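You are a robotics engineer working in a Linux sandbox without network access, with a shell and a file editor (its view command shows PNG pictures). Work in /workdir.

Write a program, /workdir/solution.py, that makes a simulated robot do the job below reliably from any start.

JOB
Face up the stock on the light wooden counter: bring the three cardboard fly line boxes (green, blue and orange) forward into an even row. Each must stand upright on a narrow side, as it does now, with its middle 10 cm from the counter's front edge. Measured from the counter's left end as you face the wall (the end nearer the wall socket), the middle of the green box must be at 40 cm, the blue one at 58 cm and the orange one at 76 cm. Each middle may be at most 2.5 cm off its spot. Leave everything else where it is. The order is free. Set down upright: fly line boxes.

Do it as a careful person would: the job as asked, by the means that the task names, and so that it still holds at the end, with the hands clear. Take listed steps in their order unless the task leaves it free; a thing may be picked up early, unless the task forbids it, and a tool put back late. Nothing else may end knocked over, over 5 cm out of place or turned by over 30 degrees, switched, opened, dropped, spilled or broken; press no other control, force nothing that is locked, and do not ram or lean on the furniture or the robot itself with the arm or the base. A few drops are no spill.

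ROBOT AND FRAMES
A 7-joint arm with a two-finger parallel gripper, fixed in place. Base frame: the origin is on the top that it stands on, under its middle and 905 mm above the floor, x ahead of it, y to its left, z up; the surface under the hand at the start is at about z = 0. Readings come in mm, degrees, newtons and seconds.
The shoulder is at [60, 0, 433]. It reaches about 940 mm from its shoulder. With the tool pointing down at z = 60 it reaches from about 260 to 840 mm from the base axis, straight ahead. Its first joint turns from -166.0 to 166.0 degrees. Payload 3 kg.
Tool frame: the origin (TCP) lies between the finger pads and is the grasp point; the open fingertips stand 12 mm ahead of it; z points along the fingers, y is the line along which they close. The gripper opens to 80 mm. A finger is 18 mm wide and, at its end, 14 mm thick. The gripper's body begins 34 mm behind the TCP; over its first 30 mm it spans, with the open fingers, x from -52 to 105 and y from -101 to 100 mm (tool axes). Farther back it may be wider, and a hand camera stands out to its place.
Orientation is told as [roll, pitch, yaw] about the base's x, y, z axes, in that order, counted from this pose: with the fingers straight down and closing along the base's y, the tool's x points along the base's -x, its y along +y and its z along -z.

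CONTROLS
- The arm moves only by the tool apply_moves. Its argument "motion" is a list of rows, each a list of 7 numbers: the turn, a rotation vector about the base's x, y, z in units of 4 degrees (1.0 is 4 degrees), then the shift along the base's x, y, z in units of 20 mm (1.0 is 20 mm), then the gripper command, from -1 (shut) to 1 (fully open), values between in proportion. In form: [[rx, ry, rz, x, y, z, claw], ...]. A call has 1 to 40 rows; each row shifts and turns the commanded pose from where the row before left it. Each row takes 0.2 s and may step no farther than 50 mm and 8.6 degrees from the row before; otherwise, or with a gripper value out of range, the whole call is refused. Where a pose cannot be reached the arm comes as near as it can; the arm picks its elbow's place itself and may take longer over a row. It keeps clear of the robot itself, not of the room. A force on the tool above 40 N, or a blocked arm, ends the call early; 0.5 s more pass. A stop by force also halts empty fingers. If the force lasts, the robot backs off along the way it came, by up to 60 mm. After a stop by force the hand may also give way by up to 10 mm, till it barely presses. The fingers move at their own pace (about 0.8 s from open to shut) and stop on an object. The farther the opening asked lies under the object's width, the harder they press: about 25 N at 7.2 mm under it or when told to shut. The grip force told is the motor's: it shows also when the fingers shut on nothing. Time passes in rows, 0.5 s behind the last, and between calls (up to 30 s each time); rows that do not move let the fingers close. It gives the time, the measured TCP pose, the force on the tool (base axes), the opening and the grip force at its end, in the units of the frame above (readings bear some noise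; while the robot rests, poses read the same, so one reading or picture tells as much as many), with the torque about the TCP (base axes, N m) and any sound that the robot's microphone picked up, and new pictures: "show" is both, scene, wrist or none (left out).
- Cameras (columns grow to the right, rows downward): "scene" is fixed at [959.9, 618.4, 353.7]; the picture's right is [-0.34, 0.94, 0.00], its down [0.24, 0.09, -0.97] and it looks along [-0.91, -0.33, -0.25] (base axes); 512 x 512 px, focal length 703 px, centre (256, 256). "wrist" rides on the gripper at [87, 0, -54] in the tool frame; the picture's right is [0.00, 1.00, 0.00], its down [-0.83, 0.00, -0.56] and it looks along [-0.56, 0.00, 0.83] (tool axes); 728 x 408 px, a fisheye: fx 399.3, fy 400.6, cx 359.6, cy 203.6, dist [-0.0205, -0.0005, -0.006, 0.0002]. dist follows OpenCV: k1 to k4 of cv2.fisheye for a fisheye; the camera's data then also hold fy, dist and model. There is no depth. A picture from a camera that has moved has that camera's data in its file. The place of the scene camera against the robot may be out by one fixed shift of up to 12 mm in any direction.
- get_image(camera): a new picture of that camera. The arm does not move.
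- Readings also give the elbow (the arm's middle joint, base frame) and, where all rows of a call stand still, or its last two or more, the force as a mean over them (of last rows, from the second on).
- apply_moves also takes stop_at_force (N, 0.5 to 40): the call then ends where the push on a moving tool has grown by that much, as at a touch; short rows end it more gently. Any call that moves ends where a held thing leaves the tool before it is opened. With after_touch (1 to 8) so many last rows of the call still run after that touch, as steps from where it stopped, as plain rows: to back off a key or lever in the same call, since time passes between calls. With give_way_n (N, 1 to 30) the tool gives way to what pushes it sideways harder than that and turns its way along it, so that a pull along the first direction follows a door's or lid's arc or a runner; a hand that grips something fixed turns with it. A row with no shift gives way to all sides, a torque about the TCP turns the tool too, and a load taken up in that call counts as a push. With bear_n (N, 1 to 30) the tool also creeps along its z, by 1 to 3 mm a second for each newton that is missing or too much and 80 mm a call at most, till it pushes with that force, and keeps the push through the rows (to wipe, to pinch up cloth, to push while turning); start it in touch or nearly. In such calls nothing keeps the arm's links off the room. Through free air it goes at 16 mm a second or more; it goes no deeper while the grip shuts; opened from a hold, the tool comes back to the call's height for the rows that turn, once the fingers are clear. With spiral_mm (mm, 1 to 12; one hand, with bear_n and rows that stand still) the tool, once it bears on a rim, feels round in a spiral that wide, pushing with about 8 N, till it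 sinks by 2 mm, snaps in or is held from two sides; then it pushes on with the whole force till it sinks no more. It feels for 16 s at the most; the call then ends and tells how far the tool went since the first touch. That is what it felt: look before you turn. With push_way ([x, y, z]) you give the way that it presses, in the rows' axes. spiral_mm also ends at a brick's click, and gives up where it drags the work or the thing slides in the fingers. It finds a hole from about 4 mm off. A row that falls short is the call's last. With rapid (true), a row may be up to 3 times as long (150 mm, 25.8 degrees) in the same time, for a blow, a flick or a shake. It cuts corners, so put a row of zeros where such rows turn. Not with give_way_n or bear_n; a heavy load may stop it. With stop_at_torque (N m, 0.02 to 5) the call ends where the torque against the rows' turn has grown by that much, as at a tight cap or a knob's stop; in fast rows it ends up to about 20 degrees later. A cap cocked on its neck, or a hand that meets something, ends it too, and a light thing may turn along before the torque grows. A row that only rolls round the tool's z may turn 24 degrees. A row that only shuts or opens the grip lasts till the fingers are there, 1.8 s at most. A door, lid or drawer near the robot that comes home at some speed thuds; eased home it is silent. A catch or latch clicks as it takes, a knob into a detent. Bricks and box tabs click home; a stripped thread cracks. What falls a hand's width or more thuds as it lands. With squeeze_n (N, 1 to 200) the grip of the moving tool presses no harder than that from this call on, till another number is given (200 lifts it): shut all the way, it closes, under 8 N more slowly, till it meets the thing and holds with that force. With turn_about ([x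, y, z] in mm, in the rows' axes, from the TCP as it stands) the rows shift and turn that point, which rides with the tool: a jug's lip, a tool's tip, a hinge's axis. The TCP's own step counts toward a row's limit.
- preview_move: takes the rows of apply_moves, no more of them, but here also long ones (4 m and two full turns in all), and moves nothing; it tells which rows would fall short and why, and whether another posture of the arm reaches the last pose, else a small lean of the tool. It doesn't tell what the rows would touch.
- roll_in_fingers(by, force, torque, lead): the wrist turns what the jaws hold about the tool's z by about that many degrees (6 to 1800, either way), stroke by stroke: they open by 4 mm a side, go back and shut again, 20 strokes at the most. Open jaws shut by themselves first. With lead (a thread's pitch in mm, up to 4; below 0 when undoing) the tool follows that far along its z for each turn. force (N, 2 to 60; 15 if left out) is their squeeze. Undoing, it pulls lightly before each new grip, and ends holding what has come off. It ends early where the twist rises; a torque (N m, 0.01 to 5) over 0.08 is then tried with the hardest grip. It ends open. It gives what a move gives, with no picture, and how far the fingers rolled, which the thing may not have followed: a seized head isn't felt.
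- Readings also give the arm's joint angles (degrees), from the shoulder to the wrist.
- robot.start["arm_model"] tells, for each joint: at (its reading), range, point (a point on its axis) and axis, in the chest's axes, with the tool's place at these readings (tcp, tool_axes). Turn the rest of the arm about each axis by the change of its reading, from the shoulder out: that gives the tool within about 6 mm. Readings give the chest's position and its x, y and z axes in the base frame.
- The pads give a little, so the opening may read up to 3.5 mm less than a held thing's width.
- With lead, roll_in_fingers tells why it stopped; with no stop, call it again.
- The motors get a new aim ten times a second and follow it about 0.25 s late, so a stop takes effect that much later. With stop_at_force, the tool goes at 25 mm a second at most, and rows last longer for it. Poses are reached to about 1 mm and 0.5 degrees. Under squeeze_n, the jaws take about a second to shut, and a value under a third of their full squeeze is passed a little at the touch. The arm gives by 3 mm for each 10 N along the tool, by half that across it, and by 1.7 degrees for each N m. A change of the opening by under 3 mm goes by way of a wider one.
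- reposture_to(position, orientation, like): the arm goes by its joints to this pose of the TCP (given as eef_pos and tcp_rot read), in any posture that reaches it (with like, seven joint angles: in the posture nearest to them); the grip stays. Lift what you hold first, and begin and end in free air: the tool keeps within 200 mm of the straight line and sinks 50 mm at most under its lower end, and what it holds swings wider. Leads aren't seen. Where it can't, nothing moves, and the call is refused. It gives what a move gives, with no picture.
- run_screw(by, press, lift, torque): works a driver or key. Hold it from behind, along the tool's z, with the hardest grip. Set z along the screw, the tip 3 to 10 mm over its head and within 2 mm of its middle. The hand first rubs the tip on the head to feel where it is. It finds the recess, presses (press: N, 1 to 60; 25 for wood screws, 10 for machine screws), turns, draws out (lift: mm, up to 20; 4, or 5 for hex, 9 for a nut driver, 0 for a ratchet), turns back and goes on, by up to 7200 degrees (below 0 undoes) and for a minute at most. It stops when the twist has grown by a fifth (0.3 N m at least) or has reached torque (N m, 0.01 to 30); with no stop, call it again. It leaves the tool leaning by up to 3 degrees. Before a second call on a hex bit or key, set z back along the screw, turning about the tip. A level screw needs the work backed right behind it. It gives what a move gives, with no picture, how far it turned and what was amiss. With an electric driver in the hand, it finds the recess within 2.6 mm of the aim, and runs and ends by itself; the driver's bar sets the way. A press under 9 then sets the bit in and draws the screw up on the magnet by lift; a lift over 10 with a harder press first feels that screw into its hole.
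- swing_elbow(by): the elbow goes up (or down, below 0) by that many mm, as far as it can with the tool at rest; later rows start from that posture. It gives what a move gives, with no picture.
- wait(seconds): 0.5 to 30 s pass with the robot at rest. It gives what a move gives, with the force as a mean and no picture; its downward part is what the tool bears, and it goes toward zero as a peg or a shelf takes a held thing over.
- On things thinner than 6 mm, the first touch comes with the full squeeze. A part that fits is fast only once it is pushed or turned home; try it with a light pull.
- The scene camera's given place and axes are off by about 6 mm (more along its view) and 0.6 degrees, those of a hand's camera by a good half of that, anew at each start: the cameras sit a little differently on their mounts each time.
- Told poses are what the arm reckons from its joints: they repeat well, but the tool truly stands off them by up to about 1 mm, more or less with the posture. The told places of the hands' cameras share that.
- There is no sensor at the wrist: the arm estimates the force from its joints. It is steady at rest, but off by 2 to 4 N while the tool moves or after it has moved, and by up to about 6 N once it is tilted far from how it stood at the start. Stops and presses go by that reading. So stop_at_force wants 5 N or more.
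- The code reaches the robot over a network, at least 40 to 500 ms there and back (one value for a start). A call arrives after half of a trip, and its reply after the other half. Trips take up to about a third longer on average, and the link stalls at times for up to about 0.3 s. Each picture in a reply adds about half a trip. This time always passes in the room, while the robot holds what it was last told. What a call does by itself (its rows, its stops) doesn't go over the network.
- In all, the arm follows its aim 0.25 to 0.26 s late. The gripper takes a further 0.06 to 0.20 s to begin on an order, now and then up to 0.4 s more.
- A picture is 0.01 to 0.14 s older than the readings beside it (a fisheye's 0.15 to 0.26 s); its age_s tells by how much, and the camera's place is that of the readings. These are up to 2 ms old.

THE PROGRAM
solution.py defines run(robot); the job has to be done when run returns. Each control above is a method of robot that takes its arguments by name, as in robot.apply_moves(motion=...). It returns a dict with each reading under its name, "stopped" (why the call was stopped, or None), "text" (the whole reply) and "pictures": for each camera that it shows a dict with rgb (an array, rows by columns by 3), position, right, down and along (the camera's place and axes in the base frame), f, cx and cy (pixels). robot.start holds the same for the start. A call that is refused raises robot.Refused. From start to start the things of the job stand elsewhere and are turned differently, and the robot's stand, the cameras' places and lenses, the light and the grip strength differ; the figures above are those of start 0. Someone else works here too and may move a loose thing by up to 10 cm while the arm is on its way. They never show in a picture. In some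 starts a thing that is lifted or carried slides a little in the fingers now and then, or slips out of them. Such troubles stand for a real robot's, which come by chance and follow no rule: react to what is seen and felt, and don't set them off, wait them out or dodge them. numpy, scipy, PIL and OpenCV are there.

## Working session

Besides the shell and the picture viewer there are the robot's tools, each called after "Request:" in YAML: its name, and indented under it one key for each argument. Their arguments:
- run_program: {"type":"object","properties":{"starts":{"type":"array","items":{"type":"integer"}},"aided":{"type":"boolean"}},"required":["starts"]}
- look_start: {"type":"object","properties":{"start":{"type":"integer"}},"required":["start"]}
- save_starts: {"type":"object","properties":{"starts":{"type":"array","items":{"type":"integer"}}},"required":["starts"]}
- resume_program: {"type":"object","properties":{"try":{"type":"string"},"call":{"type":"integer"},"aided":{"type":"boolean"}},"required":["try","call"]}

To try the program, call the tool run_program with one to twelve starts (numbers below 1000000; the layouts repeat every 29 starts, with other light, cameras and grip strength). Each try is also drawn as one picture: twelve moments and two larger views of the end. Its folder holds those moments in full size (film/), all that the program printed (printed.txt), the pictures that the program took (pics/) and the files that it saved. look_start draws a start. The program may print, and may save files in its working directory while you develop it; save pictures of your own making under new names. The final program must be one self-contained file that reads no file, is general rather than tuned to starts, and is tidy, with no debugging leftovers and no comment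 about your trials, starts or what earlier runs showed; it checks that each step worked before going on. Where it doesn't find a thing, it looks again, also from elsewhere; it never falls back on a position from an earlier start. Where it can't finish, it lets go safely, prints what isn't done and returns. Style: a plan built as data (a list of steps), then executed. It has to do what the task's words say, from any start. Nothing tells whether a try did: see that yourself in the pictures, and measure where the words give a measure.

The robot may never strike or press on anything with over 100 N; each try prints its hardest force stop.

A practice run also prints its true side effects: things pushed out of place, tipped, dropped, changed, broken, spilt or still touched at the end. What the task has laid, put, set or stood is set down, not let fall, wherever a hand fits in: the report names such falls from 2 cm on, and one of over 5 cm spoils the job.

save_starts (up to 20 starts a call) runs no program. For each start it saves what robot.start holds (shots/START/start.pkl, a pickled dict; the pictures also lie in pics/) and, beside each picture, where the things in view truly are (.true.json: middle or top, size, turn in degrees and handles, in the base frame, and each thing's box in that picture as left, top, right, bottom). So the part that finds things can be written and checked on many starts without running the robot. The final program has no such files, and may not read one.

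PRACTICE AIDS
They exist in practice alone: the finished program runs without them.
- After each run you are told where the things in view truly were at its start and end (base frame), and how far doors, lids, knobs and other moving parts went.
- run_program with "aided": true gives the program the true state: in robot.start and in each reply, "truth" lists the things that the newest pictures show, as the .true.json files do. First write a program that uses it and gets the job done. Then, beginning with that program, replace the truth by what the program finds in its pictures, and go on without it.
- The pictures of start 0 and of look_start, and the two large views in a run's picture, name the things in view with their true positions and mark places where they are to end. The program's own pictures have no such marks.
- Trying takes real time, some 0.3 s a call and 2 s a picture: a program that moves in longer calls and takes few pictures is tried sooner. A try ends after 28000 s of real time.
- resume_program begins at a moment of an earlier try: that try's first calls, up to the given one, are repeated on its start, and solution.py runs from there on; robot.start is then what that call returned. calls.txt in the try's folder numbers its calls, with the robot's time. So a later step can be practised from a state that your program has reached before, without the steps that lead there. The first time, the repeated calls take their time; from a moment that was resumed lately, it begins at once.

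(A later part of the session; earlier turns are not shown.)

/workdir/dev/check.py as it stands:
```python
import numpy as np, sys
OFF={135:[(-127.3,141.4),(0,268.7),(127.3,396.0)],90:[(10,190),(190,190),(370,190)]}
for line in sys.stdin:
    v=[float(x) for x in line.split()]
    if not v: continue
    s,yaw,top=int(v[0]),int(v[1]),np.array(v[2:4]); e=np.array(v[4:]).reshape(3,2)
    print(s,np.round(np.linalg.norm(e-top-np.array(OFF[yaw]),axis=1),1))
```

View /workdir/runs/022_start2900/film.png

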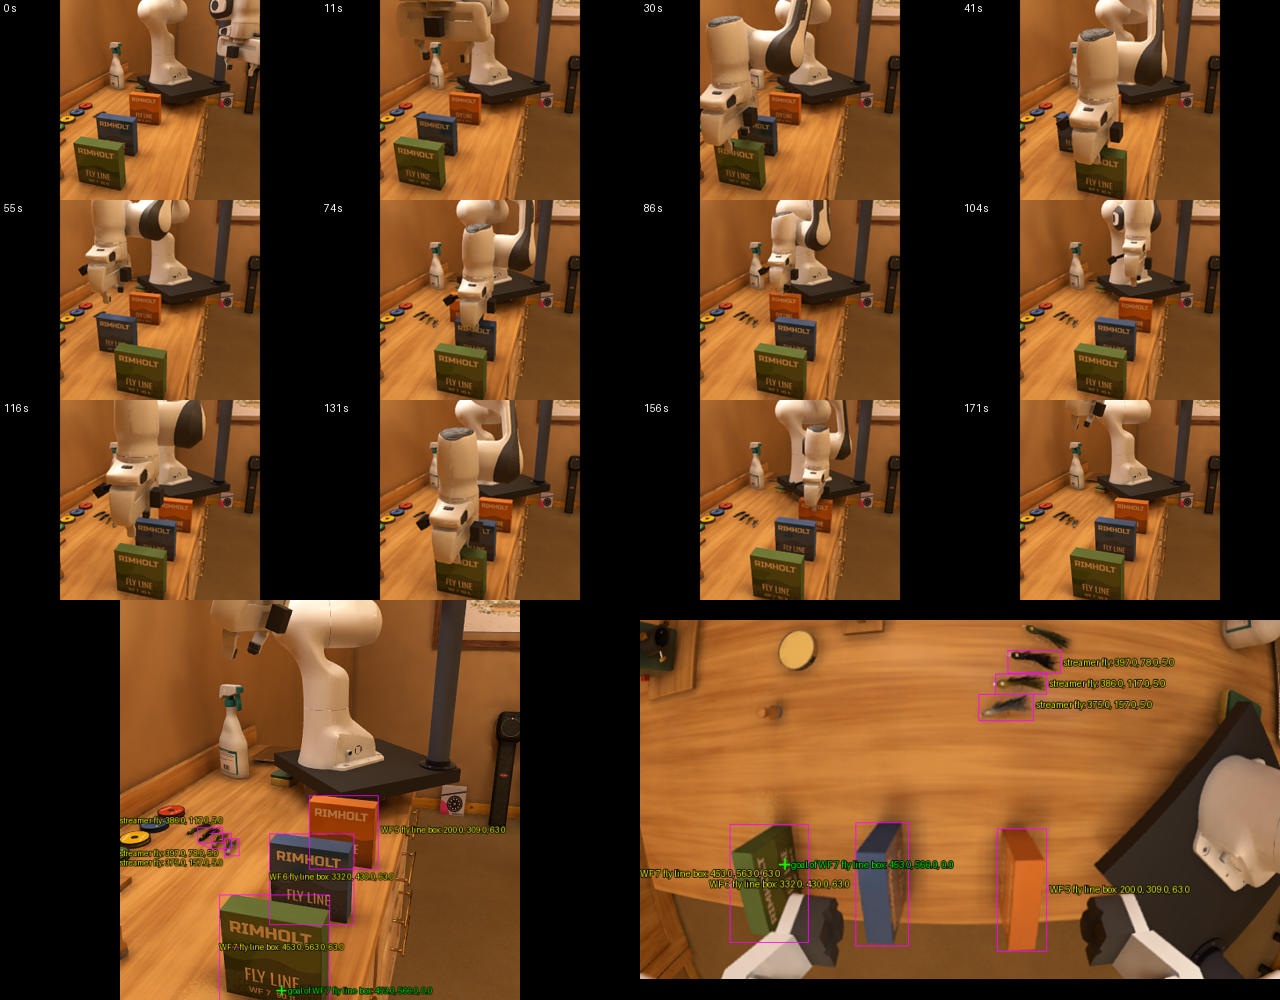

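Request:
run_program:
  starts: [2912,2913,2914,2915,2916,2917,2918,2919,2920,2921,2922,2923]

```text
start 2912: the program ran to its end; ended at 121 s after 89 calls; force stops 0; side effects: none; picture: runs/023_start2912/film.png
truly, at the start (base frame, mm): WF 5 fly line box middle [332.0, 196.0, 63.0], turned 135.0 degrees; rigging counter top [396.0, 170.0, 0.0], turned 135.0 degrees; WF 6 fly line box middle [538.0, 358.0, 63.0], turned 135.0 degrees; WF 7 fly line box middle [569.0, 470.0, 63.0], turned 135.0 degrees
truly, at the end (base frame, mm): WF 5 fly line box middle [271.0, 312.0, 63.0], turned 135.0 degrees; rigging counter top [396.0, 170.0, 0.0], turned 135.0 degrees; WF 6 fly line box middle [397.0, 439.0, 63.0], turned 135.0 degrees; WF 7 fly line box middle [525.0, 565.0, 63.0], turned 134.0 degrees; streamer fly middle [419.0, 130.0, 5.0], turned -119.0 degrees; streamer fly middle [430.0, 91.0, 5.0], turned -131.0 degrees; notched rod rest middle [662.0, 167.0, 58.0], turned 135.0 degrees; streamer fly middle [441.0, 51.0, 5.0], turned -143.0 degrees
truly, parts that move: first chuck thumbscrew turns from 0 (shut) to 3600 (open) degrees: 0 at the start, 0 to 0 on the way, 0 at the end; third chuck thumbscrew turns from 0 (shut) to 3600 (open) degrees: -0 at the start, -0 to -0 on the way, -0 at the end; third thumbscrew shank slides from 0 (shut) to 10 (open) mm: -0 at the start, -0 to -0 on the way, -0 at the end; turner chuck turns from 0 (shut) to 360 (open) degrees: 0 at the start, 0 to 0 on the way, 0 at the end; second chuck thumbscrew turns from 0 (shut) to 3600 (open) degrees: -0 at the start, -0 to -0 on the way, -0 at the end; rod turner switch slides from 0 (shut) to 16 (open) mm: -0 at the start, -0 to -0 on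 the way, -0 at the end
Setback: the orange box slid in the fingers.
Done: the green box stands 2 mm from its spot.
Done: the blue box stands 2 mm from its spot.
Done: the orange box stands 3 mm from its spot.

start 2913: the program ran to its end; ended at 105 s after 67 calls; force stops 0; side effects: none; picture: runs/023_start2913/film.png
truly, at the start (base frame, mm): WF 5 fly line box middle [318.0, 222.0, 63.0], turned 135.0 degrees; rigging counter top [361.0, 205.0, 0.0], turned 135.0 degrees; WF 6 fly line box middle [481.0, 354.0, 63.0], turned 135.0 degrees; WF 7 fly line box middle [596.0, 520.0, 63.0], turned 135.0 degrees; notched rod rest middle [567.0, 143.0, 58.0], turned 135.0 degrees; tippet spool middle [541.0, 35.0, 6.0], turned -104.0 degrees; tippet spool middle [491.0, -21.0, 6.0], turned -121.0 degrees; tippet spool middle [441.0, -77.0, 6.0], turned -138.0 degrees; streamer fly middle [346.0, 27.0, 5.0], turned -143.0 degrees; streamer fly middle [357.0, -12.0, 5.0], turned -155.0 degrees; streamer fly middle [335.0, 67.0, 5.0], turned -131.0 degrees; ferrule wax tin middle [602.0, 249.0, 8.0], turned -135.0 degrees; streamer fly middle [324.0, 106.0, 5.0], turned -119.0 degrees; tippet spool middle [390.0, -133.0, 6.0], turned -155.0 degrees; felt dauber middle [567.0, 341.0, 27.0], turned 135.0 degrees; rod turner plug middle [861.0, 242.0, 175.0], turned -135.0 degrees
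truly, at the end (base frame, mm): WF 5 fly line box middle [234.0, 344.0, 63.0], turned 135.0 degrees; rigging counter top [361.0, 205.0, 0.0], turned 135.0 degrees; WF 6 fly line box middle [362.0, 471.0, 63.0], turned 135.0 degrees; WF 7 fly line box middle [489.0, 600.0, 63.0], turned 135.0 degrees; felt dauber middle [567.0, 341.0, 27.0], turned 135.0 degrees; notched rod rest middle [567.0, 143.0, 58.0], turned 135.0 degrees; streamer fly middle [324.0, 106.0, 5.0], turned -119.0 degrees; ferrule wax tin middle [602.0, 249.0, 8.0], turned -135.0 degrees
truly, parts that move: spray bottle trigger turns from 0 (shut) to 20 (open) degrees: -0 at the start, -0 to -0 on the way, -0 at the end; first chuck thumbscrew turns from 0 (shut) to 3600 (open) degrees: 0 at the start, 0 to 0 on the way, 0 at the end; third chuck thumbscrew turns from 0 (shut) to 3600 (open) degrees: -0 at the start, -0 to -0 on the way, -0 at the end; turner chuck turns from 0 (shut) to 360 (open) degrees: 0 at the start, 0 to 0 on the way, 0 at the end; third thumbscrew shank slides from 0 (shut) to 10 (open) mm: -0 at the start, -0 to -0 on the way, -0 at the end; second chuck thumbscrew turns from 0 (shut) to 3600 (open) degrees: -0 at the start, -0 to -0 on the way, -0 at the end; rod turner switch slides from 0 (shut) to 16 (open) mm: -0 at the start, -0 to -0 on the way, -0 at the end
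Done: the green box stands 1 mm from its spot.
Done: the blue box stands 2 mm from its spot.
Done: the orange box stands 1 mm from its spot.

start 2914: the program ran to its end; ended at 120 s after 69 calls; force stops 0; side effects: none; picture: runs/023_start2914/film.png
truly, at the start (base frame, mm): WF 5 fly line box middle [358.0, -97.0, 63.0], turned 90.0 degrees; rigging counter top [350.0, -160.0, 0.0], turned 90.0 degrees; WF 6 fly line box middle [638.0, -142.0, 63.0], turned 90.0 degrees; WF 7 fly line box middle [771.0, -17.0, 63.0], turned 90.0 degrees
truly, at the end (base frame, mm): WF 5 fly line box middle [358.0, 30.0, 63.0], turned 90.0 degrees; rigging counter top [350.0, -160.0, 0.0], turned 90.0 degrees; WF 6 fly line box middle [539.0, 30.0, 63.0], turned 90.0 degrees; WF 7 fly line box middle [718.0, 29.0, 63.0], turned 90.0 degrees; streamer fly middle [374.0, -204.0, 5.0], turned -164.0 degrees; streamer fly middle [354.0, -240.0, 5.0], turned -176.0 degrees; streamer fly middle [334.0, -275.0, 5.0], turned 172.0 degrees
truly, parts that move: first chuck thumbscrew turns from 0 (shut) to 3600 (open) degrees: 0 at the start, 0 to 0 on the way, 0 at the end; third chuck thumbscrew turns from 0 (shut) to 3600 (open) degrees: -0 at the start, -0 to -0 on the way, -0 at the end; third thumbscrew shank slides from 0 (shut) to 10 (open) mm: -0 at the start, -0 to -0 on the way, -0 at the end; turner chuck turns from 0 (shut) to 360 (open) degrees: 0 at the start, 0 to 0 on the way, 0 at the end; rod turner switch slides from 0 (shut) to 16 (open) mm: -0 at the start, -0 to -0 on the way, -0 at the end; second chuck thumbscrew turns from 0 (shut) to 3600 (open) degrees: -0 at the start, -0 to -0 on the way, -0 at the end
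Done: the green box stands 1 mm from its spot.
Done: the blue box stands 2 mm from its spot.
Done: the orange box stands 2 mm from its spot.

start 2915: the program ran to its end; ended at 102 s after 69 calls; force stops 0; side effects: none; picture: runs/023_start2915/film.png
truly, at the start (base frame, mm): WF 5 fly line box middle [356.0, 295.0, 63.0], turned 135.0 degrees; rigging counter top [361.0, 205.0, 0.0], turned 135.0 degrees; WF 6 fly line box middle [559.0, 383.0, 63.0], turned 135.0 degrees; WF 7 fly line box middle [606.0, 583.0, 63.0], turned 135.0 degrees; streamer fly middle [370.0, 152.0, 5.0], turned -119.0 degrees; streamer fly middle [381.0, 113.0, 5.0], turned -131.0 degrees; felt dauber middle [613.0, 387.0, 27.0], turned 135.0 degrees; streamer fly middle [392.0, 73.0, 5.0], turned -143.0 degrees; notched rod rest middle [613.0, 189.0, 58.0], turned 135.0 degrees; ferrule wax tin middle [648.0, 295.0, 8.0], turned -135.0 degrees; streamer fly middle [403.0, 34.0, 5.0], turned -155.0 degrees; tippet spool middle [587.0, 81.0, 6.0], turned -104.0 degrees; tippet spool middle [537.0, 25.0, 6.0], turned -121.0 degrees; tippet spool middle [486.0, -31.0, 6.0], turned -138.0 degrees
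truly, at the end (base frame, mm): WF 5 fly line box middle [234.0, 345.0, 63.0], turned 135.0 degrees; rigging counter top [361.0, 205.0, 0.0], turned 135.0 degrees; WF 6 fly line box middle [362.0, 474.0, 63.0], turned 135.0 degrees; WF 7 fly line box middle [487.0, 599.0, 63.0], turned 135.0 degrees; streamer fly middle [370.0, 152.0, 5.0], turned -119.0 degrees; streamer fly middle [381.0, 113.0, 5.0], turned -131.0 degrees; notched rod rest middle [613.0, 189.0, 58.0], turned 135.0 degrees; felt dauber middle [613.0, 387.0, 27.0], turned 135.0 degrees
truly, parts that move: first chuck thumbscrew turns from 0 (shut) to 3600 (open) degrees: 0 at the start, 0 to 0 on the way, 0 at the end; third chuck thumbscrew turns from 0 (shut) to 3600 (open) degrees: -0 at the start, -0 to -0 on the way, -0 at the end; turner chuck turns from 0 (shut) to 360 (open) degrees: 0 at the start, 0 to 0 on the way, 0 at the end; third thumbscrew shank slides from 0 (shut) to 10 (open) mm: -0 at the start, -0 to -0 on the way, -0 at the end; rod turner switch slides from 0 (shut) to 16 (open) mm: -0 at the start, -0 to -0 on the way, -0 at the end; second chuck thumbscrew turns from 0 (shut) to 3600 (open) degrees: -0 at the start, -0 to -0 on the way, -0 at the end
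Done: the green box stands 2 mm from its spot.
Done: the blue box stands 1 mm from its spot.
Done: the orange box stands 1 mm from its spot.

start 2916: the program ran to its end; ended at 97 s after 65 calls; force stops 0; side effects: none; picture: runs/023_start2916/film.png
truly, at the start (base frame, mm): WF 5 fly line box middle [384.0, 265.0, 63.0], turned 135.0 degrees; WF 6 fly line box middle [528.0, 351.0, 63.0], turned 135.0 degrees; WF 7 fly line box middle [594.0, 573.0, 63.0], turned 135.0 degrees; streamer fly middle [443.0, 154.0, 5.0], turned -119.0 degrees; streamer fly middle [454.0, 115.0, 5.0], turned -131.0 degrees; notched rod rest middle [686.0, 191.0, 58.0], turned 135.0 degrees; streamer fly middle [465.0, 75.0, 5.0], turned -143.0 degrees; felt dauber middle [686.0, 389.0, 27.0], turned 135.0 degrees; streamer fly middle [476.0, 36.0, 5.0], turned -155.0 degrees; ferrule wax tin middle [721.0, 297.0, 8.0], turned -135.0 degrees; tippet spool middle [660.0, 83.0, 6.0], turned -104.0 degrees; tippet spool middle [610.0, 27.0, 6.0], turned -121.0 degrees; tippet spool middle [559.0, -29.0, 6.0], turned -138.0 degrees; tippet spool middle [509.0, -85.0, 6.0], turned -155.0 degrees; rod turner plug middle [932.0, 242.0, 175.0], turned -135.0 degrees
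truly, at the end (base frame, mm): WF 5 fly line box middle [305.0, 346.0, 63.0], turned 135.0 degrees; rigging counter top [431.0, 205.0, 0.0], turned 135.0 degrees; WF 6 fly line box middle [432.0, 474.0, 63.0], turned 135.0 degrees; WF 7 fly line box middle [560.0, 601.0, 63.0], turned 135.0 degrees; streamer fly middle [443.0, 154.0, 5.0], turned -119.0 degrees; streamer fly middle [454.0, 115.0, 5.0], turned -131.0 degrees; notched rod rest middle [686.0, 191.0, 58.0], turned 135.0 degrees; felt dauber middle [686.0, 389.0, 27.0], turned 135.0 degrees
truly, parts that move: spray bottle trigger turns from 0 (shut) to 20 (open) degrees: -0 at the start, -0 to -0 on the way, -0 at the end; first chuck thumbscrew turns from 0 (shut) to 3600 (open) degrees: 0 at the start, 0 to 0 on the way, 0 at the end; turner chuck turns from 0 (shut) to 360 (open) degrees: 0 at the start, 0 to 0 on the way, 0 at the end; third chuck thumbscrew turns from 0 (shut) to 3600 (open) degrees: -0 at the start, -0 to -0 on the way, -0 at the end; third thumbscrew shank slides from 0 (shut) to 10 (open) mm: -0 at the start, -0 to -0 on the way, -0 at the end; rod turner switch slides from 0 (shut) to 16 (open) mm: -0 at the start, -0 to -0 on the way, -0 at the end; second chuck thumbscrew turns from 0 (shut) to 3600 (open) degrees: -0 at the start, -0 to -0 on the way, -0 at the end
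Done: the green box stands 2 mm from its spot.
Done: the blue box stands 2 mm from its spot.
Done: the orange box stands 1 mm from its spot.

start 2917: the program ran to its end; ended at 116 s after 67 calls; force stops 0; side effects: none; picture: runs/023_start2917/film.png
truly, at the start (base frame, mm): WF 5 fly line box middle [452.0, 230.0, 63.0], turned 135.0 degrees; rigging counter top [396.0, 170.0, 0.0], turned 135.0 degrees; WF 6 fly line box middle [503.0, 276.0, 63.0], turned 135.0 degrees; WF 7 fly line box middle [588.0, 495.0, 63.0], turned 135.0 degrees; streamer fly middle [415.0, 76.0, 5.0], turned -131.0 degrees; streamer fly middle [404.0, 115.0, 5.0], turned -119.0 degrees; streamer fly middle [426.0, 37.0, 5.0], turned -143.0 degrees; streamer fly middle [437.0, -3.0, 5.0], turned -155.0 degrees; notched rod rest middle [647.0, 152.0, 58.0], turned 135.0 degrees; tippet spool middle [571.0, -12.0, 6.0], turned -121.0 degrees; tippet spool middle [621.0, 44.0, 6.0], turned -104.0 degrees; tippet spool middle [520.0, -68.0, 6.0], turned -138.0 degrees; tippet spool middle [470.0, -124.0, 6.0], turned -155.0 degrees; ferrule wax tin middle [682.0, 258.0, 8.0], turned -135.0 degrees; felt dauber middle [647.0, 350.0, 27.0], turned 135.0 degrees; rod turner plug middle [897.0, 206.0, 175.0], turned -135.0 degrees
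truly, at the end (base frame, mm): WF 5 fly line box middle [269.0, 309.0, 63.0], turned 135.0 degrees; rigging counter top [396.0, 170.0, 0.0], turned 135.0 degrees; WF 6 fly line box middle [397.0, 435.0, 63.0], turned 135.0 degrees; WF 7 fly line box middle [523.0, 564.0, 63.0], turned 135.0 degrees; streamer fly middle [404.0, 115.0, 5.0], turned -119.0 degrees; streamer fly middle [415.0, 76.0, 5.0], turned -131.0 degrees; notched rod rest middle [647.0, 152.0, 58.0], turned 135.0 degrees; felt dauber middle [647.0, 350.0, 27.0], turned 135.0 degrees
truly, parts that move: first chuck thumbscrew turns from 0 (shut) to 3600 (open) degrees: 0 at the start, 0 to 0 on the way, 0 at the end; third chuck thumbscrew turns from 0 (shut) to 3600 (open) degrees: -0 at the start, -0 to -0 on the way, -0 at the end; turner chuck turns from 0 (shut) to 360 (open) degrees: 0 at the start, 0 to 0 on the way, 0 at the end; third thumbscrew shank slides from 0 (shut) to 10 (open) mm: -0 at the start, -0 to -0 on the way, -0 at the end; second chuck thumbscrew turns from 0 (shut) to 3600 (open) degrees: -0 at the start, -0 to -0 on the way, -0 at the end; rod turner switch slides from 0 (shut) to 16 (open) mm: -0 at the start, -0 to -0 on the way, -0 at the end
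Done: the green box stands 1 mm from its spot.
Done: the blue box stands 1 mm from its spot.
Done: the orange box stands 1 mm from its spot.

start 2918: the program ran to its end; ended at 129 s after 70 calls; force stops 0; side effects: none; picture: runs/023_start2918/film.png
truly, at the start (base frame, mm): WF 5 fly line box middle [332.0, 260.0, 63.0], turned 135.0 degrees; rigging counter top [396.0, 240.0, 0.0], turned 135.0 degrees; WF 6 fly line box middle [491.0, 356.0, 63.0], turned 135.0 degrees; WF 7 fly line box middle [559.0, 562.0, 63.0], turned 135.0 degrees; streamer fly middle [415.0, 197.0, 5.0], turned -119.0 degrees; streamer fly middle [426.0, 158.0, 5.0], turned -131.0 degrees; streamer fly middle [437.0, 119.0, 5.0], turned -143.0 degrees; streamer fly middle [448.0, 79.0, 5.0], turned -155.0 degrees; notched rod rest middle [658.0, 234.0, 58.0], turned 135.0 degrees; tippet spool middle [582.0, 70.0, 6.0], turned -121.0 degrees; tippet spool middle [632.0, 126.0, 6.0], turned -104.0 degrees; tippet spool middle [532.0, 14.0, 6.0], turned -138.0 degrees; felt dauber middle [658.0, 432.0, 27.0], turned 135.0 degrees
truly, at the end (base frame, mm): WF 5 fly line box middle [269.0, 379.0, 63.0], turned 135.0 degrees; rigging counter top [396.0, 240.0, 0.0], turned 135.0 degrees; WF 6 fly line box middle [396.0, 505.0, 63.0], turned 135.0 degrees; WF 7 fly line box middle [524.0, 634.0, 63.0], turned 135.0 degrees; streamer fly middle [415.0, 197.0, 5.0], turned -119.0 degrees; streamer fly middle [426.0, 158.0, 5.0], turned -131.0 degrees; notched rod rest middle [658.0, 234.0, 58.0], turned 135.0 degrees; streamer fly middle [437.0, 119.0, 5.0], turned -143.0 degrees
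truly, parts that move: spray bottle trigger turns from 0 (shut) to 20 (open) degrees: -0 at the start, -0 to -0 on the way, -0 at the end; first chuck thumbscrew turns from 0 (shut) to 3600 (open) degrees: 0 at the start, 0 to 0 on the way, 0 at the end; turner chuck turns from 0 (shut) to 360 (open) degrees: 0 at the start, 0 to 0 on the way, 0 at the end; third chuck thumbscrew turns from 0 (shut) to 3600 (open) degrees: -0 at the start, -0 to -0 on the way, -0 at the end; third thumbscrew shank slides from 0 (shut) to 10 (open) mm: -0 at the start, -0 to -0 on the way, -0 at the end; second chuck thumbscrew turns from 0 (shut) to 3600 (open) degrees: -0 at the start, -0 to -0 on the way, -0 at the end; rod turner switch slides from 0 (shut) to 16 (open) mm: -0 at the start, -0 to -0 on the way, -0 at the end
Done: the green box stands 1 mm from its spot.
Done: the blue box stands 1 mm from its spot.
Done: the orange box stands 1 mm from its spot.

start 2919: the program ran to its end; ended at 95 s after 67 calls; force stops 0; side effects: none; picture: runs/023_start2919/film.png
truly, at the start (base frame, mm): WF 5 fly line box middle [421.0, 248.0, 63.0], turned 135.0 degrees; rigging counter top [396.0, 170.0, 0.0], turned 135.0 degrees; WF 6 fly line box middle [549.0, 378.0, 63.0], turned 135.0 degrees; WF 7 fly line box middle [601.0, 502.0, 63.0], turned 135.0 degrees; streamer fly middle [397.0, 108.0, 5.0], turned -119.0 degrees; streamer fly middle [408.0, 69.0, 5.0], turned -131.0 degrees; streamer fly middle [419.0, 29.0, 5.0], turned -143.0 degrees; streamer fly middle [430.0, -10.0, 5.0], turned -155.0 degrees; notched rod rest middle [640.0, 145.0, 58.0], turned 135.0 degrees; tippet spool middle [564.0, -19.0, 6.0], turned -121.0 degrees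; tippet spool middle [614.0, 37.0, 6.0], turned -104.0 degrees; tippet spool middle [513.0, -75.0, 6.0], turned -138.0 degrees; ferrule wax tin middle [675.0, 251.0, 8.0], turned -135.0 degrees; tippet spool middle [463.0, -131.0, 6.0], turned -155.0 degrees; felt dauber middle [640.0, 343.0, 27.0], turned 135.0 degrees; spray bottle trigger middle [266.0, -255.0, 225.0], turned to -0.0 degrees (shut 0.0, open 20.0)
truly, at the end (base frame, mm): WF 5 fly line box middle [270.0, 310.0, 63.0], turned 135.0 degrees; rigging counter top [396.0, 170.0, 0.0], turned 135.0 degrees; WF 6 fly line box middle [398.0, 438.0, 63.0], turned 135.0 degrees; WF 7 fly line box middle [525.0, 565.0, 63.0], turned 135.0 degrees; streamer fly middle [397.0, 108.0, 5.0], turned -119.0 degrees; notched rod rest middle [640.0, 145.0, 58.0], turned 135.0 degrees; felt dauber middle [640.0, 343.0, 27.0], turned 135.0 degrees; streamer fly middle [408.0, 69.0, 5.0], turned -131.0 degrees
truly, parts that move: spray bottle trigger turns from 0 (shut) to 20 (open) degrees: -0 at the start, -0 to -0 on the way, -0 at the end; first chuck thumbscrew turns from 0 (shut) to 3600 (open) degrees: 0 at the start, 0 to 0 on the way, 0 at the end; third chuck thumbscrew turns from 0 (shut) to 3600 (open) degrees: -0 at the start, -0 to -0 on the way, -0 at the end; turner chuck turns from 0 (shut) to 360 (open) degrees: 0 at the start, 0 to 0 on the way, 0 at the end; third thumbscrew shank slides from 0 (shut) to 10 (open) mm: -0 at the start, -0 to -0 on the way, -0 at the end; rod turner switch slides from 0 (shut) to 16 (open) mm: -0 at the start, -0 to -0 on the way, -0 at the end; second chuck thumbscrew turns from 0 (shut) to 3600 (open) degrees: -0 at the start, -0 to -0 on the way, -0 at the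 end
Done: the green box stands 1 mm from its spot.
Done: the blue box stands 1 mm from its spot.
Done: the orange box stands 1 mm from its spot.

start 2920: the program ran to its end; ended at 179 s after 109 calls; force stops 0; side effects: none; picture: runs/023_start2920/film.png
truly, at the start (base frame, mm): WF 5 fly line box middle [312.0, 247.0, 63.0], turned 135.0 degrees; rigging counter top [361.0, 205.0, 0.0], turned 135.0 degrees; WF 6 fly line box middle [489.0, 360.0, 63.0], turned 135.0 degrees; WF 7 fly line box middle [575.0, 531.0, 63.0], turned 135.0 degrees; tippet spool middle [529.0, 11.0, 6.0], turned -138.0 degrees; streamer fly middle [445.0, 77.0, 5.0], turned -155.0 degrees; tippet spool middle [479.0, -45.0, 6.0], turned -155.0 degrees; tippet spool middle [579.0, 67.0, 6.0], turned -121.0 degrees; streamer fly middle [434.0, 116.0, 5.0], turned -143.0 degrees; streamer fly middle [423.0, 155.0, 5.0], turned -131.0 degrees; tippet spool middle [629.0, 123.0, 6.0], turned -104.0 degrees; streamer fly middle [413.0, 194.0, 5.0], turned -119.0 degrees; notched rod rest middle [655.0, 231.0, 58.0], turned 135.0 degrees; spray bottle middle [240.0, -255.0, 135.0], turned -75.0 degrees; rod turner plug middle [861.0, 242.0, 175.0], turned -135.0 degrees
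truly, at the end (base frame, mm): WF 5 fly line box middle [236.0, 345.0, 63.0], turned 135.0 degrees; rigging counter top [361.0, 205.0, 0.0], turned 135.0 degrees; WF 6 fly line box middle [362.0, 473.0, 63.0], turned 135.0 degrees; WF 7 fly line box middle [490.0, 600.0, 63.0], turned 135.0 degrees; streamer fly middle [413.0, 194.0, 5.0], turned -119.0 degrees; streamer fly middle [423.0, 155.0, 5.0], turned -131.0 degrees; streamer fly middle [434.0, 116.0, 5.0], turned -143.0 degrees
truly, parts that move: first chuck thumbscrew turns from 0 (shut) to 3600 (open) degrees: 0 at the start, 0 to 0 on the way, 0 at the end; third chuck thumbscrew turns from 0 (shut) to 3600 (open) degrees: -0 at the start, -0 to -0 on the way, -0 at the end; turner chuck turns from 0 (shut) to 360 (open) degrees: 0 at the start, 0 to 0 on the way, 0 at the end; third thumbscrew shank slides from 0 (shut) to 10 (open) mm: -0 at the start, -0 to -0 on the way, -0 at the end; second chuck thumbscrew turns from 0 (shut) to 3600 (open) degrees: -0 at the start, -0 to -0 on the way, -0 at the end; rod turner switch slides from 0 (shut) to 16 (open) mm: -0 at the start, -0 to -0 on the way, -0 at the end
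Setback: the blue box is not where it was expected.
Setback: the orange box slid in the fingers.
Done: the green box stands 2 mm from its spot.
Done: the blue box stands 1 mm from its spot.
Done: the orange box stands 2 mm from its spot.

start 2921: the program ran to its end; ended at 126 s after 71 calls; force stops 0; side effects: none; picture: runs/023_start2921/film.png
truly, at the start (base frame, mm): WF 5 fly line box middle [292.0, 139.0, 63.0], turned 135.0 degrees; rigging counter top [361.0, 134.0, 0.0], turned 135.0 degrees; WF 6 fly line box middle [433.0, 230.0, 63.0], turned 135.0 degrees; WF 7 fly line box middle [551.0, 504.0, 63.0], turned 135.0 degrees; felt dauber middle [603.0, 306.0, 27.0], turned 135.0 degrees; notched rod rest middle [603.0, 108.0, 58.0], turned 135.0 degrees; ferrule wax tin middle [639.0, 214.0, 8.0], turned -135.0 degrees; streamer fly middle [360.0, 71.0, 5.0], turned -119.0 degrees; tippet spool middle [577.0, 0.0, 6.0], turned -104.0 degrees; streamer fly middle [371.0, 32.0, 5.0], turned -131.0 degrees; streamer fly middle [382.0, -7.0, 5.0], turned -143.0 degrees; rod turner plug middle [861.0, 171.0, 175.0], turned -135.0 degrees; tippet spool middle [527.0, -56.0, 6.0], turned -121.0 degrees; streamer fly middle [393.0, -47.0, 5.0], turned -155.0 degrees; tippet spool middle [477.0, -112.0, 6.0], turned -138.0 degrees; first chuck thumbscrew middle [886.0, 391.0, 136.0], turned to 0.0 degrees (shut 0.0, open 3600.0)
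truly, at the end (base frame, mm): WF 5 fly line box middle [234.0, 276.0, 63.0], turned 135.0 degrees; rigging counter top [361.0, 134.0, 0.0], turned 135.0 degrees; WF 6 fly line box middle [361.0, 403.0, 63.0], turned 135.0 degrees; WF 7 fly line box middle [489.0, 530.0, 63.0], turned 135.0 degrees; streamer fly middle [360.0, 71.0, 5.0], turned -119.0 degrees; felt dauber middle [603.0, 306.0, 27.0], turned 135.0 degrees; notched rod rest middle [603.0, 108.0, 58.0], turned 135.0 degrees; streamer fly middle [371.0, 32.0, 5.0], turned -131.0 degrees
truly, parts that move: first chuck thumbscrew turns from 0 (shut) to 3600 (open) degrees: 0 at the start, 0 to 0 on the way, 0 at the end; third chuck thumbscrew turns from 0 (shut) to 3600 (open) degrees: -0 at the start, -0 to -0 on the way, -0 at the end; turner chuck turns from 0 (shut) to 360 (open) degrees: 0 at the start, 0 to 0 on the way, 0 at the end; third thumbscrew shank slides from 0 (shut) to 10 (open) mm: -0 at the start, -0 to -0 on the way, -0 at the end; rod turner switch slides from 0 (shut) to 16 (open) mm: -0 at the start, -0 to -0 on the way, -0 at the end; second chuck thumbscrew turns from 0 (shut) to 3600 (open) degrees: -0 at the start, -0 to -0 on the way, -0 at the end
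Done: the green box stands 2 mm from its spot.
Done: the blue box stands 1 mm from its spot.
Done: the orange box stands 1 mm from its spot.

start 2922: the program ran to its end; ended at 95 s after 70 calls; force stops 0; side effects: none; picture: runs/023_start2922/film.png
truly, at the start (base frame, mm): WF 5 fly line box middle [311.0, 170.0, 63.0], turned 135.0 degrees; rigging counter top [396.0, 170.0, 0.0], turned 135.0 degrees; WF 6 fly line box middle [451.0, 313.0, 63.0], turned 135.0 degrees; WF 7 fly line box middle [591.0, 566.0, 63.0], turned 135.0 degrees
truly, at the end (base frame, mm): WF 5 fly line box middle [268.0, 308.0, 63.0], turned 135.0 degrees; rigging counter top [396.0, 170.0, 0.0], turned 135.0 degrees; WF 6 fly line box middle [397.0, 435.0, 63.0], turned 135.0 degrees; WF 7 fly line box middle [522.0, 564.0, 63.0], turned 135.0 degrees; felt dauber middle [645.0, 303.0, 27.0], turned 135.0 degrees; streamer fly middle [402.0, 68.0, 5.0], turned -119.0 degrees
truly, parts that move: first chuck thumbscrew turns from 0 (shut) to 3600 (open) degrees: 0 at the start, 0 to 0 on the way, 0 at the end; third chuck thumbscrew turns from 0 (shut) to 3600 (open) degrees: -0 at the start, -0 to -0 on the way, -0 at the end; third thumbscrew shank slides from 0 (shut) to 10 (open) mm: -0 at the start, -0 to -0 on the way, -0 at the end; turner chuck turns from 0 (shut) to 360 (open) degrees: 0 at the start, 0 to 0 on the way, 0 at the end; rod turner switch slides from 0 (shut) to 16 (open) mm: -0 at the start, -0 to -0 on the way, -0 at the end; second chuck thumbscrew turns from 0 (shut) to 3600 (open) degrees: -0 at the start, -0 to -0 on the way, -0 at the end
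Done: the green box stands 2 mm from its spot.
Done: the blue box stands 1 mm from its spot.
Done: the orange box stands 1 mm from its spot.

start 2923: the program ran to its end; ended at 110 s after 72 calls; force stops 0; side effects: none; picture: runs/023_start2923/film.png
truly, at the start (base frame, mm): WF 5 fly line box middle [372.0, 245.0, 63.0], turned 135.0 degrees; rigging counter top [396.0, 170.0, 0.0], turned 135.0 degrees; WF 6 fly line box middle [530.0, 323.0, 63.0], turned 135.0 degrees; WF 7 fly line box middle [665.0, 498.0, 63.0], turned 135.0 degrees; streamer fly middle [440.0, 151.0, 5.0], turned -119.0 degrees; streamer fly middle [451.0, 112.0, 5.0], turned -131.0 degrees; streamer fly middle [462.0, 73.0, 5.0], turned -143.0 degrees; felt dauber middle [683.0, 386.0, 27.0], turned 135.0 degrees; streamer fly middle [473.0, 33.0, 5.0], turned -155.0 degrees; notched rod rest middle [683.0, 188.0, 58.0], turned 135.0 degrees; ferrule wax tin middle [718.0, 294.0, 8.0], turned -135.0 degrees
truly, at the end (base frame, mm): WF 5 fly line box middle [268.0, 309.0, 63.0], turned 135.0 degrees; rigging counter top [396.0, 170.0, 0.0], turned 135.0 degrees; WF 6 fly line box middle [402.0, 445.0, 63.0], turned 135.0 degrees; WF 7 fly line box middle [522.0, 564.0, 63.0], turned 135.0 degrees; streamer fly middle [440.0, 151.0, 5.0], turned -119.0 degrees; streamer fly middle [451.0, 112.0, 5.0], turned -131.0 degrees; streamer fly middle [462.0, 73.0, 5.0], turned -143.0 degrees
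truly, parts that move: first chuck thumbscrew turns from 0 (shut) to 3600 (open) degrees: 0 at the start, 0 to 0 on the way, 0 at the end; third chuck thumbscrew turns from 0 (shut) to 3600 (open) degrees: -0 at the start, -0 to -0 on the way, -0 at the end; turner chuck turns from 0 (shut) to 360 (open) degrees: 0 at the start, 0 to 0 on the way, 0 at the end; third thumbscrew shank slides from 0 (shut) to 10 (open) mm: -0 at the start, -0 to -0 on the way, -0 at the end; second chuck thumbscrew turns from 0 (shut) to 3600 (open) degrees: -0 at the start, -0 to -0 on the way, -0 at the end; rod turner switch slides from 0 (shut) to 16 (open) mm: -0 at the start, -0 to -0 on the way, -0 at the end
Setback: the blue box slid in the fingers.
Done: the green box stands 1 mm from its spot.
Done: the blue box stands 10 mm from its spot.
Done: the orange box stands 2 mm from its spot.
```

```bash
cd /workdir && python3 dev/check.py <<'EOF'
2912 135 396 170 271 312 397 439 525 565
2913 135 361 205 234 344 362 471 489 600
2914 90 350 -160 358 30 539 30 718 29
2915 135 361 205 234 345 362 474 487 599
2916 135 431 205 305 346 432 474 560 601
2917 135 396 170 269 309 397 435 523 564
2918 135 396 240 269 379 396 505 524 634
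2919 135 396 170 270 310 398 438 525 565
2920 135 361 205 236 345 362 473 490 600
2921 135 361 134 234 276 361 403 489 530
2922 135 396 170 268 308 397 435 522 564
2923 135 396 170 268 309 402 445 522 564
EOF
cut -c1-150 runs/023_start2920/calls.txt | sed -n 1,60p; ls runs/023_start2920/pics | grep png | head -50
```

```text
2912 [2.4 1.  2. ]
2913 [2.4 2.9 1.2]
2914 [2.  1.  2.2]
2915 [1.4 1.  2.4]
2916 [1.4 1.  1.7]
2917 [2.4 3.8 2. ]
2918 [2.4 3.7 2.1]
2919 [1.9 2.1 2. ]
2920 [2.7 1.2 2. ]
2921 [0.7 0.3 0.7]
2922 [3.5 3.8 2.4]
2923 [2.5 8.7 2.4]
1 1.5 s apply_moves
2 3.6 s apply_moves
3 3.9 s get_image
4 6.9 s apply_moves
5 7.2 s get_image
6 9.9 s apply_moves
7 10.2 s get_image
8 14.3 s apply_moves
9 14.7 s get_image
10 17.1 s apply_moves
11 17.5 s get_image
12 23.9 s apply_moves
13 24.3 s get_image
14 26.4 s apply_moves
15 28.0 s apply_moves
16 28.4 s get_image
17 30.1 s apply_moves
18 32.8 s apply_moves
19 35.1 s apply_moves
20 35.4 s get_image
21 37.2 s apply_moves
22 39.6 s apply_moves
23 40.0 s get_image
24 41.6 s apply_moves
25 44.0 s apply_moves
26 45.7 s apply_moves
27 47.5 s apply_moves
28 49.2 s apply_moves
29 49.5 s get_image
30 52.2 s apply_moves
31 52.6 s get_image
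32 55.5 s apply_moves
33 57.2 s apply_moves
34 57.6 s get_image
35 59.1 s apply_moves
36 61.8 s apply_moves
37 64.1 s apply_moves
38 64.5 s get_image
39 66.2 s apply_moves
40 69.4 s apply_moves
41 70.8 s apply_moves
42 72.3 s apply_moves
43 73.8 s apply_moves
44 75.4 s apply_moves
45 77.1 s apply_moves
46 77.5 s get_image
47 80.2 s apply_moves
48 80.5 s get_image
49 83.0 s apply_moves
50 83.3 s get_image
51 87.2 s apply_moves
52 87.5 s get_image
53 89.7 s apply_moves
54 91.3 s apply_moves
55 91.7 s get_image
56 93.3 s apply_moves
57 95.9 s apply_moves
58 98.4 s apply_moves
59 98.8 s get_image
60 100.5 s apply_moves
000_scene.png
000_wrist.png
003_wrist.png
006_wrist.png
008_wrist.png
011_wrist.png
013_wrist.png
016_wrist.png
019_wrist.png
024_wrist.png
028_wrist.png
036_wrist.png
038_wrist.png
042_wrist.png
047_wrist.png
058_wrist.png
060_wrist.png
063_wrist.png
065_wrist.png
069_wrist.png
074_wrist.png
078_wrist.png
086_wrist.png
089_wrist.png
091_wrist.png
095_wrist.png
100_wrist.png
108_wrist.png
111_wrist.png
114_wrist.png
119_wrist.png
122_wrist.png
129_wrist.png
131_wrist.png
134_wrist.png
```

View /workdir/runs/023_start2920/film.png

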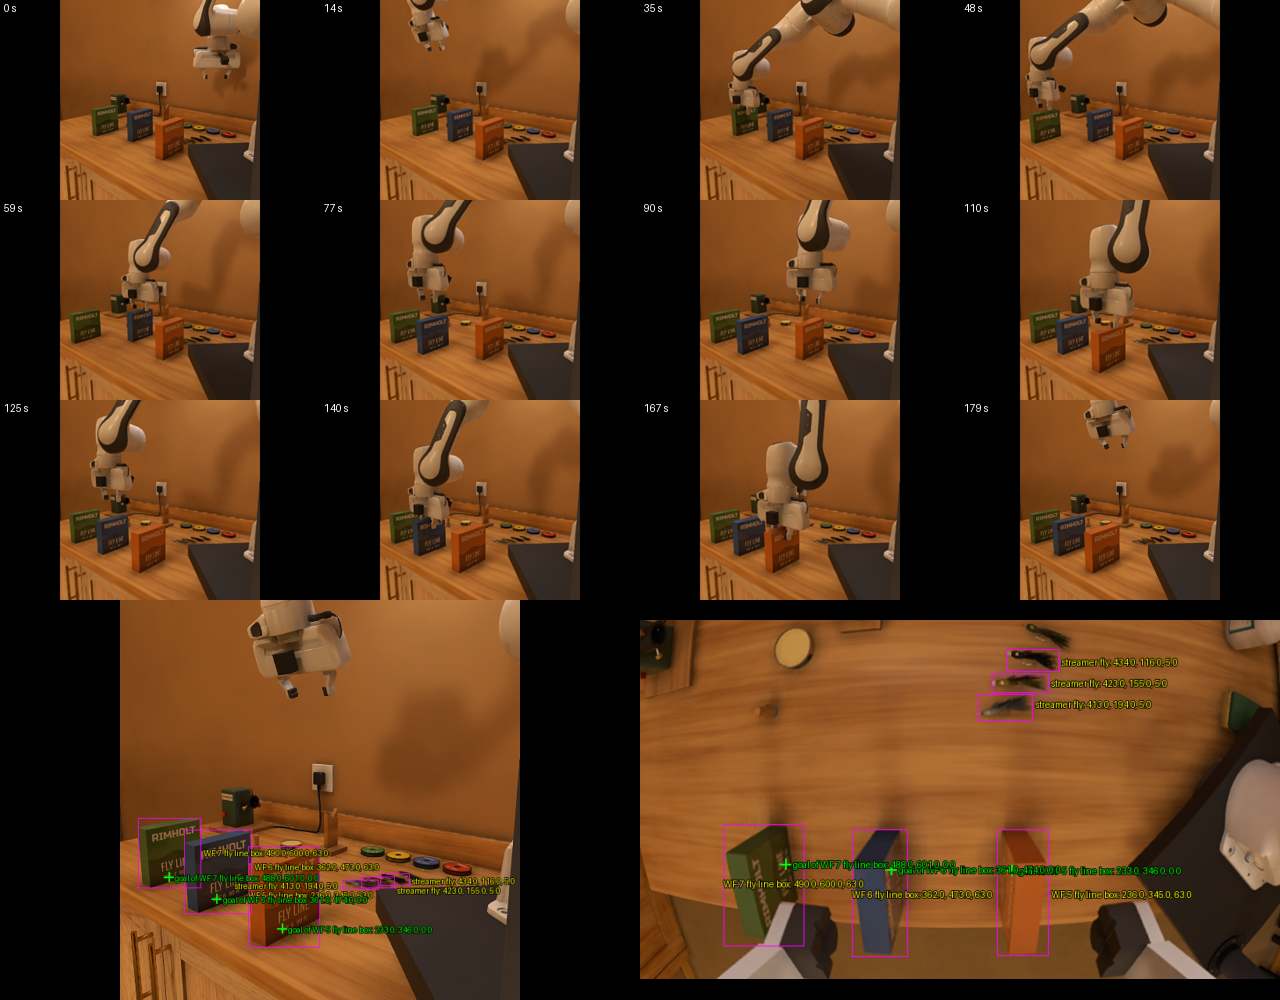

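```bash
cd /workdir && python3 -c "
from PIL import Image
d='runs/023_start2920/pics/'
n=['047','058','036','060']
im=Image.new('RGB',(1456,816))
for i,k in enumerate(n): im.paste(Image.open(d+k+'_wrist.png'),((i%2)*728,(i//2)*408))
im.save('dev/look2920.png')"
```

```text
(no output)
```

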